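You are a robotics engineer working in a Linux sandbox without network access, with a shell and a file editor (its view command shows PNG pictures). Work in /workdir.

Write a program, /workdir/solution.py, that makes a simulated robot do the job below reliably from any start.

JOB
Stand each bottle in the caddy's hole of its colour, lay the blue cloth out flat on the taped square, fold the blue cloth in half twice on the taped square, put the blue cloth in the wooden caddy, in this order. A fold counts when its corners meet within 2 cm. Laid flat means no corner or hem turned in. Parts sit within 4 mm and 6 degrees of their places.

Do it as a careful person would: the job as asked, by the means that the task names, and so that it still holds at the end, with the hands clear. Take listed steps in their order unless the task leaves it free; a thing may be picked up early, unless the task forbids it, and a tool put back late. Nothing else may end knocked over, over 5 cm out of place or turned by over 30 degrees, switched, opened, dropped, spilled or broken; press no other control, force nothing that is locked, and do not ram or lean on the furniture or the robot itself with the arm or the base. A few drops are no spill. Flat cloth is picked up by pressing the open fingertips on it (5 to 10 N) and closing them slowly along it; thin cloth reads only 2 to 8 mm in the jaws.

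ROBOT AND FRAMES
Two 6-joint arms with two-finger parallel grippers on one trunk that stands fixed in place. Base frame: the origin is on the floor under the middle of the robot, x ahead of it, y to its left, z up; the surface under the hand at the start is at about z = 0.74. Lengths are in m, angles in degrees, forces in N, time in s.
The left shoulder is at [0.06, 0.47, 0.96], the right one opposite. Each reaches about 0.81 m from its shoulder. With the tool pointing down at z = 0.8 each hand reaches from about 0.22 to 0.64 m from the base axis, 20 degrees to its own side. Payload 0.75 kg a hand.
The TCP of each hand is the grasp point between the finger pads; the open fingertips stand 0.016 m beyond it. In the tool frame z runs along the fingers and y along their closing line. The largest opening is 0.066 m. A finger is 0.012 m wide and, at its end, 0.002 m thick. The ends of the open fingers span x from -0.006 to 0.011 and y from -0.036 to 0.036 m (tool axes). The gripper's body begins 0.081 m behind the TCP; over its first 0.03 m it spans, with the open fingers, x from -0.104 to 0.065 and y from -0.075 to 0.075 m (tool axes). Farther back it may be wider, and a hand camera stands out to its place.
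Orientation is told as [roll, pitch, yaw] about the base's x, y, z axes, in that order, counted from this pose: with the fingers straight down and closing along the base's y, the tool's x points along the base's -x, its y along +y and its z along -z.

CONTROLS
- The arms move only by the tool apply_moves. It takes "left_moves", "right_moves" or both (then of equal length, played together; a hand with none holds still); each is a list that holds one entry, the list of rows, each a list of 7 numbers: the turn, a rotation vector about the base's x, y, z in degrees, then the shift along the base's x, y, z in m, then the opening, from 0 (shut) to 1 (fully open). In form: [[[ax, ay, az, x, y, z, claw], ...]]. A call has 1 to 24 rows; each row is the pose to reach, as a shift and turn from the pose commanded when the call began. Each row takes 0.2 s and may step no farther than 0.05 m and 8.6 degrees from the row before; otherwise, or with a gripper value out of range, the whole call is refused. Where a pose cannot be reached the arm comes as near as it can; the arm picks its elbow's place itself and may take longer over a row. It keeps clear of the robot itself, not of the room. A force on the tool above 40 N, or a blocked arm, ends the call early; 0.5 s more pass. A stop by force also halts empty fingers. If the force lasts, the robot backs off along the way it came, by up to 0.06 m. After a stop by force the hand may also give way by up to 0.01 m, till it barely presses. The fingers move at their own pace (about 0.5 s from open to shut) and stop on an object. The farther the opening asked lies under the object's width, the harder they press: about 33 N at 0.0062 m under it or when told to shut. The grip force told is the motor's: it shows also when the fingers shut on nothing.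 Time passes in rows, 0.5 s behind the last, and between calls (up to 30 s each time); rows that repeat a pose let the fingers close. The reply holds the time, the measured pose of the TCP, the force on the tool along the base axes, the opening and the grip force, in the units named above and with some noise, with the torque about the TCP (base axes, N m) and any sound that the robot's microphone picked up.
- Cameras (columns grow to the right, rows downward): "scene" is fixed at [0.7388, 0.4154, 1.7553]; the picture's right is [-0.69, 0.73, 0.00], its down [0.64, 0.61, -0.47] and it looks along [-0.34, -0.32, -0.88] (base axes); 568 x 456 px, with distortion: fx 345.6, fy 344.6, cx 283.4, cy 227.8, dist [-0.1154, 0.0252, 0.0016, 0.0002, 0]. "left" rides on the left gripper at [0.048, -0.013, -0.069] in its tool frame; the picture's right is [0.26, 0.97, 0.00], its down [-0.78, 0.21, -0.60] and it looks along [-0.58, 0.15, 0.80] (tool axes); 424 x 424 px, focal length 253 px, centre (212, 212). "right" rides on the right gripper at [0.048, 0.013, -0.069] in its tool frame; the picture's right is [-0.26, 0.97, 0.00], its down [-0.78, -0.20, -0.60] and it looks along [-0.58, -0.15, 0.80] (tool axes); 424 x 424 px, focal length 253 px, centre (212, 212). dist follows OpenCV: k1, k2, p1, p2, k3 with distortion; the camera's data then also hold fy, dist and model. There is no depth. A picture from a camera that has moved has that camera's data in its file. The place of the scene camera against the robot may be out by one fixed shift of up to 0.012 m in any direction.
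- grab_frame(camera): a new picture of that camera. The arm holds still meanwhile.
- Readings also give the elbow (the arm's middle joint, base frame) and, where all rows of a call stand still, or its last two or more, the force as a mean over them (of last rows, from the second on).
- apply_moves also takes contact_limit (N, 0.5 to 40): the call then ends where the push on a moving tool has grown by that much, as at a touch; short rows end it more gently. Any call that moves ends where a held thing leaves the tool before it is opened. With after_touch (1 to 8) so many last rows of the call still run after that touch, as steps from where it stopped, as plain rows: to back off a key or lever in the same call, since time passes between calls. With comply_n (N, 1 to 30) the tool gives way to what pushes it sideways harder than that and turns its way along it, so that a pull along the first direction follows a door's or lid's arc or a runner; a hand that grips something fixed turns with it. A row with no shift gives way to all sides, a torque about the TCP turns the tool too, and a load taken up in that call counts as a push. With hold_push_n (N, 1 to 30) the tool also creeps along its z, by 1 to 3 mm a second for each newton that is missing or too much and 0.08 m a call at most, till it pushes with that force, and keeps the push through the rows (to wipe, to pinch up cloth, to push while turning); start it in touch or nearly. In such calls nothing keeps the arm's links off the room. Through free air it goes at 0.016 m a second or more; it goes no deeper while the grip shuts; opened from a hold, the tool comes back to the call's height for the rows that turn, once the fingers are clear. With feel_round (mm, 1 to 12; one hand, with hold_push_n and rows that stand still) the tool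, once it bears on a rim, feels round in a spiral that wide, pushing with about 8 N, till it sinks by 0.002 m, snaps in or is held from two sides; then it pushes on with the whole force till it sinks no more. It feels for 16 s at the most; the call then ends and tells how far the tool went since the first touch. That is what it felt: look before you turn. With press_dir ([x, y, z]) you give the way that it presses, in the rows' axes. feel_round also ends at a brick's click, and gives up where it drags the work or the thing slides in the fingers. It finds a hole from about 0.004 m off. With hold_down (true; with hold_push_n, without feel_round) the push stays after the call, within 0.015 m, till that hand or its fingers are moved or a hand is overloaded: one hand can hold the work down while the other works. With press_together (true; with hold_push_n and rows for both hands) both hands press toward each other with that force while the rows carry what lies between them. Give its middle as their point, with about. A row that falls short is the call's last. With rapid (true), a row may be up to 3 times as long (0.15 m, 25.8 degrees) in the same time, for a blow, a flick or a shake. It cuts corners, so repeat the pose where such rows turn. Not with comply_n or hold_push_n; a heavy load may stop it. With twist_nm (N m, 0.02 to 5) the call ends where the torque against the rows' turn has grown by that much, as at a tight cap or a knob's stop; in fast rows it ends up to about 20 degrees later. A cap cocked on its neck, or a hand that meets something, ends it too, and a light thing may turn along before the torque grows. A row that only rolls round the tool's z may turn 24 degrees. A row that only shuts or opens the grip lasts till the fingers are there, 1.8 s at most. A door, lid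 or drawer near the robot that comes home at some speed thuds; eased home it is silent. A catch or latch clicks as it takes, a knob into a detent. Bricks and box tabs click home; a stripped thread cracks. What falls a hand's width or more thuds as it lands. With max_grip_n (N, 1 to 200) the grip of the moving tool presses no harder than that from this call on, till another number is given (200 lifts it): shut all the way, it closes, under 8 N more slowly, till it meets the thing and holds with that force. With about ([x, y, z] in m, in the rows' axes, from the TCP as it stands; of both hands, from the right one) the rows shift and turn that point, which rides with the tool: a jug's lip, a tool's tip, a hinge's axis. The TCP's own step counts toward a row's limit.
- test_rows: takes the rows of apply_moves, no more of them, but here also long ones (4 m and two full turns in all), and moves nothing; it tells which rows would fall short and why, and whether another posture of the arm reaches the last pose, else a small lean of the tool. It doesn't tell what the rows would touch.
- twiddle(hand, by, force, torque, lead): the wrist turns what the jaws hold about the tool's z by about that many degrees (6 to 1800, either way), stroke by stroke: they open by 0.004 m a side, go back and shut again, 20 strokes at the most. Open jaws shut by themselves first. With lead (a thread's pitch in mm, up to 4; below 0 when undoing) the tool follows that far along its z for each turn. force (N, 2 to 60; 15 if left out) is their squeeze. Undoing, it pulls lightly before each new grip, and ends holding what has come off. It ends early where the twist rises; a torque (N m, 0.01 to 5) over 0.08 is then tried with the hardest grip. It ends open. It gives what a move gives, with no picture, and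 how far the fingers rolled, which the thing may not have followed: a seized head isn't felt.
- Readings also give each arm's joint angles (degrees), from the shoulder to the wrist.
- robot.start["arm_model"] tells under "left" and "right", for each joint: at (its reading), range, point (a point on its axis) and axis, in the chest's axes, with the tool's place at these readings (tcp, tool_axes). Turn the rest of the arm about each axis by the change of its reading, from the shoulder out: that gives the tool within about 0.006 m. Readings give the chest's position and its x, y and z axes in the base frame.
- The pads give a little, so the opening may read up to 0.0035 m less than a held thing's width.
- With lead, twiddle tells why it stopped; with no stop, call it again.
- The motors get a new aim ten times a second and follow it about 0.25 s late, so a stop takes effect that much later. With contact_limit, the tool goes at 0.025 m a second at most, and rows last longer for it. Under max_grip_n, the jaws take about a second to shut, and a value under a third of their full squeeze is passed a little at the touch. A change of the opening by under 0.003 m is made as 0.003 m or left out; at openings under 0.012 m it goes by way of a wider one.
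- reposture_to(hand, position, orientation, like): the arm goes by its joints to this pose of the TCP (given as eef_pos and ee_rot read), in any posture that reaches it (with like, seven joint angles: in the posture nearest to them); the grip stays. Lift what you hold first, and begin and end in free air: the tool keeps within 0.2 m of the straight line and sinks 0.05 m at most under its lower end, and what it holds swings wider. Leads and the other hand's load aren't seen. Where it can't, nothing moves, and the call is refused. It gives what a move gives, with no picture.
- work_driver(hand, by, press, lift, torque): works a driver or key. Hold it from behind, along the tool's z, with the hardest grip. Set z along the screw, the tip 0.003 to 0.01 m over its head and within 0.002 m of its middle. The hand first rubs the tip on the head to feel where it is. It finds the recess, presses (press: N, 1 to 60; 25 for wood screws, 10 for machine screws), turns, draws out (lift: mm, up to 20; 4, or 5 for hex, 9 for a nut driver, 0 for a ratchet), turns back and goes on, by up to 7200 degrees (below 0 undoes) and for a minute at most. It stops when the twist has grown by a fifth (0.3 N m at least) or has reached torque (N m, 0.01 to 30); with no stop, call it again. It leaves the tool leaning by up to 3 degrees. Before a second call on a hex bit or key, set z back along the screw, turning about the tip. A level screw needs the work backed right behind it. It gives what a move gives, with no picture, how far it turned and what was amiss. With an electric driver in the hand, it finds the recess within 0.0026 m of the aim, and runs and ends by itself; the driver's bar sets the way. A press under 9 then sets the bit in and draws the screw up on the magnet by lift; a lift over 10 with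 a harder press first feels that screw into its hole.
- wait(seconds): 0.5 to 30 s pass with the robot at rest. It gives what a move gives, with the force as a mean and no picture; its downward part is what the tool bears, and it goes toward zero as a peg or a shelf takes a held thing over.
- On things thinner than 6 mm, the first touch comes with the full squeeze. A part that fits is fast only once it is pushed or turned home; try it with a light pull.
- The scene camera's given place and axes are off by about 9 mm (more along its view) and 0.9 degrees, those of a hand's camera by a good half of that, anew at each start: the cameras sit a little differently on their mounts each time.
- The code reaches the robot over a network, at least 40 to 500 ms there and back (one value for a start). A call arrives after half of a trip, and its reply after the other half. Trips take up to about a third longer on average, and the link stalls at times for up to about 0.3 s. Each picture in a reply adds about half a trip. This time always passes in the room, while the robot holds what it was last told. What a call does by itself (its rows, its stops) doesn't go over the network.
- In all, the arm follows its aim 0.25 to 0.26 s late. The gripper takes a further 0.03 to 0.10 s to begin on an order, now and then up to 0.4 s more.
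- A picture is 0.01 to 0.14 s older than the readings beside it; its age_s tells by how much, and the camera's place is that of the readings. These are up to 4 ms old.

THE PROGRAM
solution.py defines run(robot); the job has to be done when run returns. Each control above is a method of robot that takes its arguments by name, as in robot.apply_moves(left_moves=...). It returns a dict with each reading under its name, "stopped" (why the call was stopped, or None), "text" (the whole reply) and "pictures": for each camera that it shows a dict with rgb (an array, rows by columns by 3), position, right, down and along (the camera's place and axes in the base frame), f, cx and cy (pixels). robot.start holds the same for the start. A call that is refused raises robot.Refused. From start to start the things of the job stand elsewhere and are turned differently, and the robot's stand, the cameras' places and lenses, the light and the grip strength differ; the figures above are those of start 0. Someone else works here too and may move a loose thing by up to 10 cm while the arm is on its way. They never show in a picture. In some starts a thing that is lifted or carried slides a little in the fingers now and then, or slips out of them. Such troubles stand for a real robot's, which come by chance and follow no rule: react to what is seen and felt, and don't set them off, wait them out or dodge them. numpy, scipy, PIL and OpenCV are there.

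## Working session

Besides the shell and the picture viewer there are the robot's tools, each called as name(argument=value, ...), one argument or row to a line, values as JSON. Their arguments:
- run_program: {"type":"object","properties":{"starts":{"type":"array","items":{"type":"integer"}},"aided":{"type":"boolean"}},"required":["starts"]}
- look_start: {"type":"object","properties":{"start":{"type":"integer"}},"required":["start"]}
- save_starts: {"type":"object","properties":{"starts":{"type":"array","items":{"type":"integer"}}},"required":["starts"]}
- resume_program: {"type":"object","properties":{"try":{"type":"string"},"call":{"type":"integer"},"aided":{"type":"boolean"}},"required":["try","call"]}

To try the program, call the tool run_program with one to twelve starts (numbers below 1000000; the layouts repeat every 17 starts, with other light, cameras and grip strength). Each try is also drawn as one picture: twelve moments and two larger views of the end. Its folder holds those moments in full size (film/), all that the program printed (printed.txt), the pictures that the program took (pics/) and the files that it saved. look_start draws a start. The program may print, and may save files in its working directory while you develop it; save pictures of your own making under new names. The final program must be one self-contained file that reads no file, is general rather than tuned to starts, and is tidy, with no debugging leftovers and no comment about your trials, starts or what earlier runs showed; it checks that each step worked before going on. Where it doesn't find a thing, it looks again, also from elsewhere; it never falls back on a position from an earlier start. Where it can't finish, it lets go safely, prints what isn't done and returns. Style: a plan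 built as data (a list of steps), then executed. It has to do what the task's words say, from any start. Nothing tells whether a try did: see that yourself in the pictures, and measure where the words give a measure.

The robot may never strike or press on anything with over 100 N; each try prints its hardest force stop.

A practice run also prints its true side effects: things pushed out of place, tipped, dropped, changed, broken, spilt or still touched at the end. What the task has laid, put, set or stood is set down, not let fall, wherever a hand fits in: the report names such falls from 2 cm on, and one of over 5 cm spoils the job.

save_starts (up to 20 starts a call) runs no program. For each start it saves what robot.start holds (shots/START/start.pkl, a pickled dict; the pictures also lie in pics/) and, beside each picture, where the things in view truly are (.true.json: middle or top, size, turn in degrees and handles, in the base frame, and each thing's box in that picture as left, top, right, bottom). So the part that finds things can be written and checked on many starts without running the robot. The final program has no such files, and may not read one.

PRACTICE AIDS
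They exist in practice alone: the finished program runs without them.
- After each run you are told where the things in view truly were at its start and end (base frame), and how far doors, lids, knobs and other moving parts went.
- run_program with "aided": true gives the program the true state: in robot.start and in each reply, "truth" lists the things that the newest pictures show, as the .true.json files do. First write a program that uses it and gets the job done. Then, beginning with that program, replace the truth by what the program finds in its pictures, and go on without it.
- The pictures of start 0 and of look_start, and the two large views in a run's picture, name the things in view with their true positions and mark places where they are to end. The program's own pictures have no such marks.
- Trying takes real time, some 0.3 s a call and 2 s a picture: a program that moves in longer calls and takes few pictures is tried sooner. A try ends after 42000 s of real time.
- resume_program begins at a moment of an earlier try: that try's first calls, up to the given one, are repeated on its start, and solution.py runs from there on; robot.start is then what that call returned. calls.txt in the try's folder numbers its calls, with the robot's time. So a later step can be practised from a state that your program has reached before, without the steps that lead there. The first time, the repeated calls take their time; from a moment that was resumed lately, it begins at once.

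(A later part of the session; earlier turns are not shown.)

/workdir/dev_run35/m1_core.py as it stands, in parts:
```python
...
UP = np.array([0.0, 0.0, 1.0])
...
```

```bash
cd /workdir/dev; cat mock.py | head -80; grep -n "def covers" -A12 m2_see_bottles.py m4_bottles.py | head -40; grep -n "def clearance" -A12 m4_bottles.py; grep -n "def look_from" -A10 m4_bottles.py; grep -n "def find_caddy_again" -A14 m4_bottles.py
```

```text
"""dry run of solution.py on a kinematic stand-in with drawn pictures: catches exceptions, refused rows and unreachable poses"""
import sys,pickle,os,inspect
import numpy as np, cv2
os.chdir('/workdir/tmp')
g={}; exec(compile(open('/workdir/solution.py').read(),'solution.py','exec'),g)
from scipy.spatial.transform import Rotation as Ro
start=pickle.load(open('/workdir/runs/006_start0/calls.pkl','rb'))['start']
arms={h:g['Arm'](h,start,g['Calibration']()) for h in g['HANDS']}
O=np.array([0.432,0]); at=g['at']; CIRC=g['COMPASS']
COL=dict(white=(200,200,200),violet=(90,40,130),teal=(20,140,140),black=(30,30,30))
s=0.1345
SHAPES=dict(heap=[(.12,.25),(.22,.24),(.25,.36),(.13,.38)],mid=[(-.06,-.05),(.05,-.07),(.09,.06),(-.03,.08)],kite=[(.11,.17),(-.1,.0),(-.125,-.08),(-.04,-.1)],
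  fold=[(.1,.156),(-.125,.016),(.015,-.21),(.1,-.156)],skew=[(-.15,-.12),(.11,-.16),(.15,.1),(-.11,.14)],flat=[(-s-.01,-s),(s-.01,-s),(s-.01,s),(-s-.01,s)],half=[(-s-.01,-s),(-.01,-s),(-.01,s),(-s-.01,s)],quarter=[(-s-.01,-s),(-.01,-s),(-.01,0),(-s-.01,0)],
  curl=[(-s-.01,-s+.025),(-s+.015,-s),(s-.01,-s),(s-.01,s),(-s-.01,s)],tray=[(-.02,-.415),(.11,-.415),(.11,-.285),(-.02,-.285)])
def rect(c,t,w,l): return [tuple(np.array(c)+a*w/2*g['along'](-t)+b*l/2*g['along'](90-t)) for a,b in ((-1,-1),(1,-1),(1,1),(-1,1))]
SHAPES.update(halfP=rect((-.015,.02),60,.13,.27),halfQ=rect((-.055,-.022),22,.13,.27),quarter=rect((-.05,0),0,.138,.13))
class Mock:
    class Refused(Exception): pass
    def __init__(s):
        s.start=start; s.t=0; s.cmd={h:a.told for h,a in arms.items()}; s.claw={h:1 for h in arms}; s.k=0; s.turned=False; s.held=None; s.shape='heap'; s.low=dict.fromkeys(arms,0); s.f=dict.fromkeys(arms,0)
        s.b={x['name'].split()[0]:np.r_[np.array(x['centre'][:2])-O,0] for x in start['truth'] if 'bottle' in x['name']}
    def tips(s,h): p,R=arms[h].forward(arms[h].q)[:2]; return p+R@g['TIP']-[*O,0.74]
    def reply(s,text=''):
        r=dict(t=round(s.t,1),stopped=None,text=text)
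        for h,a in arms.items():
            p,R=a.forward(a.q)[:2]
            r.update({h+'_eef_pos':p,h+'_ee_rot':Ro.from_matrix(R@g['POINTING_DOWN']).as_euler('xyz',degrees=True),h+'_joint angles':np.insert(a.q,2,0),h+'_opening':max(0.033 if s.held and h=='right' else 0.0035,s.claw[h]*0.066),h+'_force':[0,0,s.f[h]],h+'_torque':[0,0,0],h+'_grip_force':10*(s.claw[h]<0.3)})
        return r
    def apply_moves(s,**k):
        text=''; stack=[f.function for f in inspect.stack(0)]
        for h,a in arms.items():
            if h+'_moves' not in k: continue
            rows=np.array(k[h+'_moves'][0]); assert len(rows)<=24; p0,R0=s.cmd[h]; p1,R1=p0,R0; n=len(rows)
            for row in rows:
                p,R=p0+row[3:6],g['exp_rot'](np.radians(row[:3]))@R0
                f=3 if k.get('rapid') else 1
                assert g['dist'](p,p1)<=0.05*f and g['turn_between'](R,R1)<=8.6*f; p1,R1=p,R
                last=a.q; q,m=a.inverse(p,R,a.q+g['SAG']+g['FRICTION']*np.sign(0)); q=q-g['SAG']; FR=np.array([.2,1.0,.55,.15,.3,.25]); a.q=np.clip(a.q,q-FR,q+FR)
                if m>0.003: text=f'{h} out of reach {p} {q.round()}'
                if np.abs(a.q-last).max()>30*f: text=f'{h} jump {last.round()} {q.round()}'
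                z=s.tips(h)[2]; s.f[h]=0
                if z<0:
                    pp,RR=a.forward(a.q)[:2]; a.q=a.inverse(pp-[0,0,z],RR,a.q)[0]; s.f[h]=3-400*z
                if h=='right':
                    t=s.tips(h)
                    if s.held and row[6]>0.6: s.b[s.held][2]=0.005; s.held=None
                    if s.held: s.b[s.held]=t-[0,0,0.046]
                    elif row[6]<0.3: s.held=next((c for c,b in s.b.items() if np.hypot(*(b-t)[:2])<0.01 and t[2]<0.07),None)
            s.cmd[h]=p,R; s.claw[h]=row[6]
        if 'trail' in stack: s.shape='kite'
        if ('release' in stack or 'let_go' in stack) and 'stand_next' not in stack:
            for fn,shape in (('fetch','mid'),('open_up','fold'),('spread','curl' if s.shape=='fold' or s.shape=='curl' and not s.turned else 'flat'),('fold_once','halfQ'),('fold_twice','quarter'),('stow','tray')):
                if fn in stack: s.shape=shape
        if 'approach' in stack: s.turned=s.shape in ('curl','flat')
        s.t+=0.2*n+0.7; return s.reply(text)
    def wait(s,seconds): s.t+=seconds; return s.reply()
    def grab_frame(s,camera):
        s.k+=1; s.t+=0.4; pic=dict(start['pictures'][camera])
        if camera!='scene':
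            a=arms[camera]; p,R=a.forward(a.q)[:2]; Rc=R@a.mount[1]
            pic.update(position=p+R@a.mount[0],right=Rc[:,0],down=Rc[:,1],along=Rc[:,2])
        v=g['View'](pic); H,W=v.rgb.shape[:2]; P=v.hit(np.stack(np.meshgrid(np.arange(W*1.),np.arange(H*1.)),-1))
        im=np.full((H,W,3),120,np.uint8); x,y=np.abs(P[...,0]-0.432),np.abs(P[...,1])
        im[(x<.17)&(y<.19)&((x>.15)|(y>.17))]=(220,215,170)
        def fill(pts,col):
            pts=np.array(pts,float).reshape(-1,3)+[*O,0]
            if ((pts-v.p)@v.R[:,2]).min()>0.01: cv2.fillConvexPoly(im,cv2.convexHull((np.clip(v.project(pts),-3000,3000)*16).astype(np.int32)),col,cv2.LINE_AA,4)
        Q=v.hit(np.stack(np.meshgrid(np.arange(W*1.),np.arange(H*1.)),-1),0.032); im[(np.abs(Q[...,0]-0.447)<.118)&(np.abs(Q[...,1]+.35)<.118)]=(200,160,100)
        for k,c in enumerate(('black','teal','violet','white')): fill(at([-0.0675,-0.35+(k-1.5)*0.0557]+0.0235*CIRC,0.032),COL[c]); fill(at([-0.0675,-0.35+(k-1.5)*0.0557]+0.019*CIRC,0.032),(70,60,50))
        m=np.zeros((H,W),np.uint8); sh=np.array(SHAPES[s.shape])+O; ins=np.ones((H,W),bool)
        for a_,b_ in zip(sh,np.roll(sh,-1,0)): ins&=((b_-a_)[0]*(P[...,1]-a_[1])-(b_-a_)[1]*(P[...,0]-a_[0]))>0
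        im[ins]=(45,80,125)
        for c,b in sorted(s.b.items(),key=lambda e:-np.linalg.norm(e[1][:2]+O-v.p[:2])):
            fill([at(b[:2]+0.017*CIRC,z) for z in (b[2] if not (0.002<b[2]<0.032 and abs(b[0]+0.0675)<0.004) else 0.032,b[2]+0.066)],COL[c]); fill([at(b[:2]+0.0105*CIRC,b[2]+z) for z in (0.077,0.089)],(245,245,245)); fill([at(b[:2]+r*CIRC,b[2]+z) for r,z in ((0.004,0.09),(0.002,0.108))],(205,205,205))
        pic['rgb']=im
        sh=np.array(SHAPES[s.shape])+O
        if s.shape=='halfQ': sh=sh[[0,0,3,3]][[0,1,2,3]]
        truth=[x if x['name']!='blue cloth' else dict(x,own_corners=at(sh).tolist()) for x in start['truth']]
        return dict(pictures={camera:pic},truth=truth,text='')
g['run'](Mock())
m2_see_bottles.py:269:    def covers(self, places, margin=0.0):
m2_see_bottles.py-270-        return (np.abs(self.local(places) - [CADDY_OFFSET, 0]) < CADDY_HALF + margin).all(-1)
m2_see_bottles.py-271-
m2_see_bottles.py-272-    def in_tray(self, places, margin=0.0):
m2_see_bottles.py-273-        return (np.abs(self.local(places) - [TRAY_OFFSET, 0]) < TRAY_HALF + margin).all(-1)
m2_see_bottles.py-274-
m2_see_bottles.py-275-    def surface(self, places, margin=0.0):
m2_see_bottles.py-276-        """How high over the table a thing comes to rest at each of the places."""
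m2_see_bottles.py-277-        return np.where(self.in_tray(places, -margin), CADDY_FLOOR, RIM * self.covers(places, margin))
m2_see_bottles.py-278-
m2_see_bottles.py-279-    def woodenness(self, views):
m2_see_bottles.py-280-        """How much more of the caddy's ground plan looks like wood than of the table around it."""
m2_see_bottles.py-281-        places = grid(self.middle + CADDY_OFFSET * along(self.yaw), CADDY_HALF + 0.04, 0.01)
27:    def clearance(self, points, but=None):
28-        """How far points in space stay from the bottles and the wall."""
29-        gaps = [(cdist(points, at(place) + BOTTLE_BALLS[:, :1] * UP) - BOTTLE_BALLS[:, 1]).min() for place in self.places(but)]
30-        return float(min([points[:, 1].min() - WALL, *gaps]))
31-
32-    def look_from(self, place, height, yaw):
33-        self.rig.move(leg(right=to(at(place, height), tool(yaw), 1.0)), leg(right=to()))
34-        return self.rig.look("right")
35-
36-    def missing(self):
37-        return [colour for colour in COLOURS if colour not in self.stood and colour not in self.loose]
38-
39-    def all_stand(self):
32:    def look_from(self, place, height, yaw):
33-        self.rig.move(leg(right=to(at(place, height), tool(yaw), 1.0)), leg(right=to()))
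34-        return self.rig.look("right")
35-
36-    def missing(self):
37-        return [colour for colour in COLOURS if colour not in self.stood and colour not in self.loose]
38-
39-    def all_stand(self):
40-        """Looks from more and more places till the caddy and every bottle are found; gives whether all are in it."""
41-        views, caddy = [self.look_from(*LOOKOUTS[0])], None
42-        self.stood, self.loose, self.fallen = set(), {}, None
62:    def find_caddy_again(self):
63-        self.caddy = find_caddy([self.look_from(*lookout) for lookout in LOOKOUTS[:2]]) or self.caddy
64-
65-    def best_yaw(self, place, floor, colour, liked):
66-        """The heading with which hand and camera keep best clear of the other bottles."""
67-        def merit(yaw):
68-            p, R = self.carrying(place, floor, yaw)[:2] if self.holds() else (at(place, floor + GRIP_HEIGHT), tool(yaw))
69-            sight = np.linspace(p + R @ (self.arm.mount[0] - TIP), at(place - 0.025 * along(yaw), RIM), 6)
70-            room = self.clearance(np.vstack([hand_shape(p, R, WIDE_OF_BOTTLE), sight]), colour)
71-            return min(room, 0.016) - 2e-5 * abs(yaw - liked) - 0.01 * (not self.arm.reaches(p, R))
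72-
73-        return max(self.arm.facing(place) + np.arange(-150, 151, 10), key=merit)
74-
75-    def close_in(self, colour):
76-        """Goes over a bottle and makes sure that it has not been moved meanwhile."""
```

```bash
cd /workdir/runs; for f in 03[345]_start*/out.txt; do python3 - $f <<'E'
import sys,re
last=''
for l in open(sys.argv[1]):
    if re.search('SPREAD|OPEN UP|FETCH|FOLD|STOW|TRAIL|IRON |COUNTER ',l): last=l.strip(); stage=0
    if 'shut ' in l: last+='+'
    if 'out of reach, app' in l: print(sys.argv[1][:11],re.sub(r'bite.*force [\d.]+|array| ','',last)[:90],'|',re.sub(r'.*?(left|right) hand.*\(row \d+: ',r'\1 ',l.strip())[:80])
E
done | head -40; echo; grep -h "MISHAP" 03[345]_start*/out.txt | sed 's/.*MISHAP//' | cut -c1-90 | sort | uniq -c | sort -rn | head -20
```

```text
033_start54 [407t=701.9]SPREAD16[([0.099,0.116]),([-0.141,0.097])] | right the arm would meet the robot's body; short by 0.008 m and 1.0 degrees)"]
033_start56 [306t=527.9]FOLD2[-0.1130.003][0.007-0.045]-22lean-8ridge(0.028,0.046)shift1.0force16.0 | left the arm would meet the other arm; short by 0.004 m and 0.0 degrees)']
033_start56 [306t=527.9]FOLD2[-0.1130.003][0.007-0.045]-22lean-8ridge(0.028,0.046)shift1.0force16.0 | right the arm would meet the other arm; short by 0.007 m and 0.0 degrees)']
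033_start56 [306t=527.9]FOLD2[-0.1130.003][0.007-0.045]-22lean-8ridge(0.028,0.046)shift1.0force16.0 | right the arm would meet the other arm; short by 0.006 m and 0.0 degrees)']
033_start56 [306t=527.9]FOLD2[-0.1130.003][0.007-0.045]-22lean-8ridge(0.028,0.046)shift1.0force16.0 | left the arm would meet the other arm; short by 0.006 m and 0.0 degrees)']
033_start56 [306t=527.9]FOLD2[-0.1130.003][0.007-0.045]-22lean-8ridge(0.028,0.046)shift1.0force16.0 | left the arm would meet the other arm; short by 0.009 m and 0.0 degrees)']
033_start56 [306t=527.9]FOLD2[-0.1130.003][0.007-0.045]-22lean-8ridge(0.028,0.046)shift1.0force16.0++ | left the arm would meet the other arm; short by 0.012 m and 0.0 degrees)']
033_start56 [306t=527.9]FOLD2[-0.1130.003][0.007-0.045]-22lean-8ridge(0.028,0.046)shift1.0force16.0++ | right the arm would meet the other arm; short by 0.011 m and 4.0 degrees)']
033_start56 [306t=527.9]FOLD2[-0.1130.003][0.007-0.045]-22lean-8ridge(0.028,0.046)shift1.0force16.0++ | right the arm would meet the other arm; short by 0.009 m and 3.0 degrees)']
033_start56 [416t=722.9]FOLD2[-0.115-0.][0.004-0.047]-21lean-8ridge(0.02,0.039)shift0.0force13.0++ | left the arm would meet the other arm; short by 0.01 m and 6.0 degrees)']
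033_start57 [550t=882.5]FOLD2[-0.118-0.001][0.001-0.049]-22lean-2ridge(0.028,0.046)shift1.0force16.0++ | left the arm would meet the other arm; short by 0.009 m and 3.0 degrees)', 'the 
033_start57 [550t=882.5]FOLD2[-0.118-0.001][0.001-0.049]-22lean-2ridge(0.028,0.046)shift1.0force16.0++ | right the arm would meet the other arm; short by 0.037 m and 8.0 degrees)', 'the
033_start58 [309t=536.7]FOLD2[-0.1040.027][0.021-0.041]-29lean-8ridge(0.028,0.046)shift2.0force13.0+++ | left the arm would meet the other arm; short by 0.013 m and 6.0 degrees)', 'the 
033_start58 [309t=536.7]FOLD2[-0.1040.027][0.021-0.041]-29lean-8ridge(0.028,0.046)shift2.0force13.0+++ | left the arm would meet the other arm; short by 0.006 m and 0.0 degrees)']
033_start60 [254t=410.7]FOLD2[-0.120.006][0.006-0.056]-26lean-2ridge(0.028,0.046)shift0.0force13.0 | right the arm would meet the other arm; short by 0.012 m and 0.0 degrees)']
033_start60 [254t=410.7]FOLD2[-0.120.006][0.006-0.056]-26lean-2ridge(0.028,0.046)shift0.0force13.0 | right the arm would meet the other arm; short by 0.018 m and 0.0 degrees)']
033_start60 [254t=410.7]FOLD2[-0.120.006][0.006-0.056]-26lean-2ridge(0.028,0.046)shift0.0force13.0 | right the arm would meet the other arm; short by 0.015 m and 0.0 degrees)']
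033_start60 [254t=410.7]FOLD2[-0.120.006][0.006-0.056]-26lean-2ridge(0.028,0.046)shift0.0force13.0 | right the arm would meet the other arm; short by 0.012 m and 0.0 degrees)']
033_start60 [254t=410.7]FOLD2[-0.120.006][0.006-0.056]-26lean-2ridge(0.028,0.046)shift0.0force13.0 | right the arm would meet the other arm; short by 0.018 m and 0.0 degrees)']
033_start60 [254t=410.7]FOLD2[-0.120.006][0.006-0.056]-26lean-2ridge(0.028,0.046)shift0.0force13.0 | right the arm would meet the other arm; short by 0.007 m and 1.0 degrees)']
033_start60 [386t=636.6]FOLD2[-0.120.][-0.002-0.055]-25lean-2ridge(0.028,0.046)shift1.0force16.0 | left the arm would meet the other arm; short by 0.024 m and 0.0 degrees)']
033_start60 [386t=636.6]FOLD2[-0.120.][-0.002-0.055]-25lean-2ridge(0.028,0.046)shift1.0force16.0 | right the arm would meet the other arm; short by 0.028 m and 0.0 degrees)']
033_start60 [386t=636.6]FOLD2[-0.120.][-0.002-0.055]-25lean-2ridge(0.028,0.046)shift1.0force16.0 | right the arm would meet the other arm; short by 0.025 m and 1.0 degrees)']
033_start60 [386t=636.6]FOLD2[-0.120.][-0.002-0.055]-25lean-2ridge(0.028,0.046)shift1.0force16.0 | right the arm would meet the other arm; short by 0.02 m and 1.0 degrees)']
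033_start60 [386t=636.6]FOLD2[-0.120.][-0.002-0.055]-25lean-2ridge(0.028,0.046)shift1.0force16.0 | right the arm would meet the other arm; short by 0.031 m and 1.0 degrees)']
033_start60 [386t=636.6]FOLD2[-0.120.][-0.002-0.055]-25lean-2ridge(0.028,0.046)shift1.0force16.0 | left the arm would meet the other arm; short by 0.016 m and 0.0 degrees)', 'stop
033_start60 [414t=679.0]FOLD2[-0.1220.002][-0.009-0.064]-30lean-2ridge(0.02,0.054)shift0.0force13.0++ | right the arm would meet the other arm; short by 0.01 m and 3.0 degrees)', 'stop
033_start60 [414t=679.0]FOLD2[-0.1220.002][-0.009-0.064]-30lean-2ridge(0.02,0.054)shift0.0force13.0++ | right the arm would meet the other arm; short by 0.008 m and 2.0 degrees)', 'sto
033_start60 [414t=679.0]FOLD2[-0.1220.002][-0.009-0.064]-30lean-2ridge(0.02,0.054)shift0.0force13.0++ | left the arm would meet the other arm; short by 0.019 m and 4.0 degrees)', 'stop
033_start60 [616t=1029.0]FOLD2[-0.124-0.001][-0.002-0.046]-20lean-2ridge(0.013,0.039)shift1.0force13.0 | left the arm would meet the other arm; short by 0.005 m and 3.0 degrees)', 'stop
033_start62 [534t=891.0]FOLD2[-0.133-0.018][-0.01-0.056]-17lean-2ridge(0.02,0.054)shift1.0force13.0+++ | left the arm would meet the other arm; short by 0.007 m and 2.0 degrees)']
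034_start67 [201t=387.6]FOLD1Q++ | left the arm can't take that pose from this posture; short by 0.0 m and 4.0 degr
034_start68 [234t=375.1]FOLD1Q++ | left the arm can't take that pose from this posture; short by 0.0 m and 4.0 degr
034_start69 [253t=503.3]TRAIL0.259(([-0.109,0.06]),0.244,118,3.7)+ | left the arm would meet the other arm; short by 0.018 m and 1.0 degrees)', 'stop
034_start74 [230t=366.6]FOLD1Q++ | left the arm can't take that pose from this posture; short by 0.0 m and 3.0 degr
035_start77 [550t=869.4]SPREAD35[([-0.048,0.091]),([-0.176,-0.037])] | right the arm would meet the robot's body; short by 0.012 m and 0.0 degrees)", '
035_start77 [558t=879.0]SPREAD35[([-0.048,0.091]),([-0.174,-0.038])] | right the arm would meet the robot's body; short by 0.013 m and 0.0 degrees)", '
035_start77 [566t=888.6]SPREAD35[([-0.048,0.091]),([-0.176,-0.037])] | right the arm would meet the robot's body; short by 0.013 m and 0.0 degrees)", '
035_start77 [574t=898.6]SPREAD35[([-0.049,0.091]),([-0.175,-0.038])] | right the arm would meet the robot's body; short by 0.024 m and 0.0 degrees)", '
035_start77 [695t=1098.4]SPREAD35[([-0.156,0.088]),([-0.184,-0.109])] | right the arm would meet the robot's body; short by 0.005 m and 0.0 degrees)", '

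     64  fold the cloth in half again the fingers have not caught the cloth
     51  lay the cloth flat on the square the blue cloth is not to be seen
     32  lay the cloth flat on the square the fingers have not caught the cloth
     21  lay the cloth flat on the square the trailing cloth shows no tip to take
     14  stand each bottle in its hole the white bottle may have been moved
      9  lay the cloth flat on the square a pose is out of reach
      7  lay the cloth flat on the square the cloth's edge is not where it was
      7  lay the cloth flat on the square the cloth is not in the fingers
      3  stand each bottle in its hole the bottle has slid down in the fingers
      3  probe a pose is out of reach
      1  treat no iron pose
      1  stand each bottle in its hole the bottle is not in the hand
      1  stand each bottle in its hole the black bottle may have been moved
      1  put the cloth in the caddy stopped in row 17 (right hand): the force on the tool passed i
      1  lay the cloth flat on the square stopped in row 4 (left hand): the force on the tool pass
      1  lay the cloth flat on the square stopped in row 3 (left hand): the force on the tool pass
      1  lay the cloth flat on the square stopped in row 20 (right hand): the force on the tool pa
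      1  fold the cloth in half again stopped in row 3 (left hand): the arm was blocked (arm near 
      1  fold the cloth in half again a pose is out of reachException ignored on flushing sys.stdout:
BrokenPipeError: [Errno 32] Broken pipe
Exception ignored on flushing sys.stdout:
BrokenPipeError: [Errno 32] Broken pipe
```

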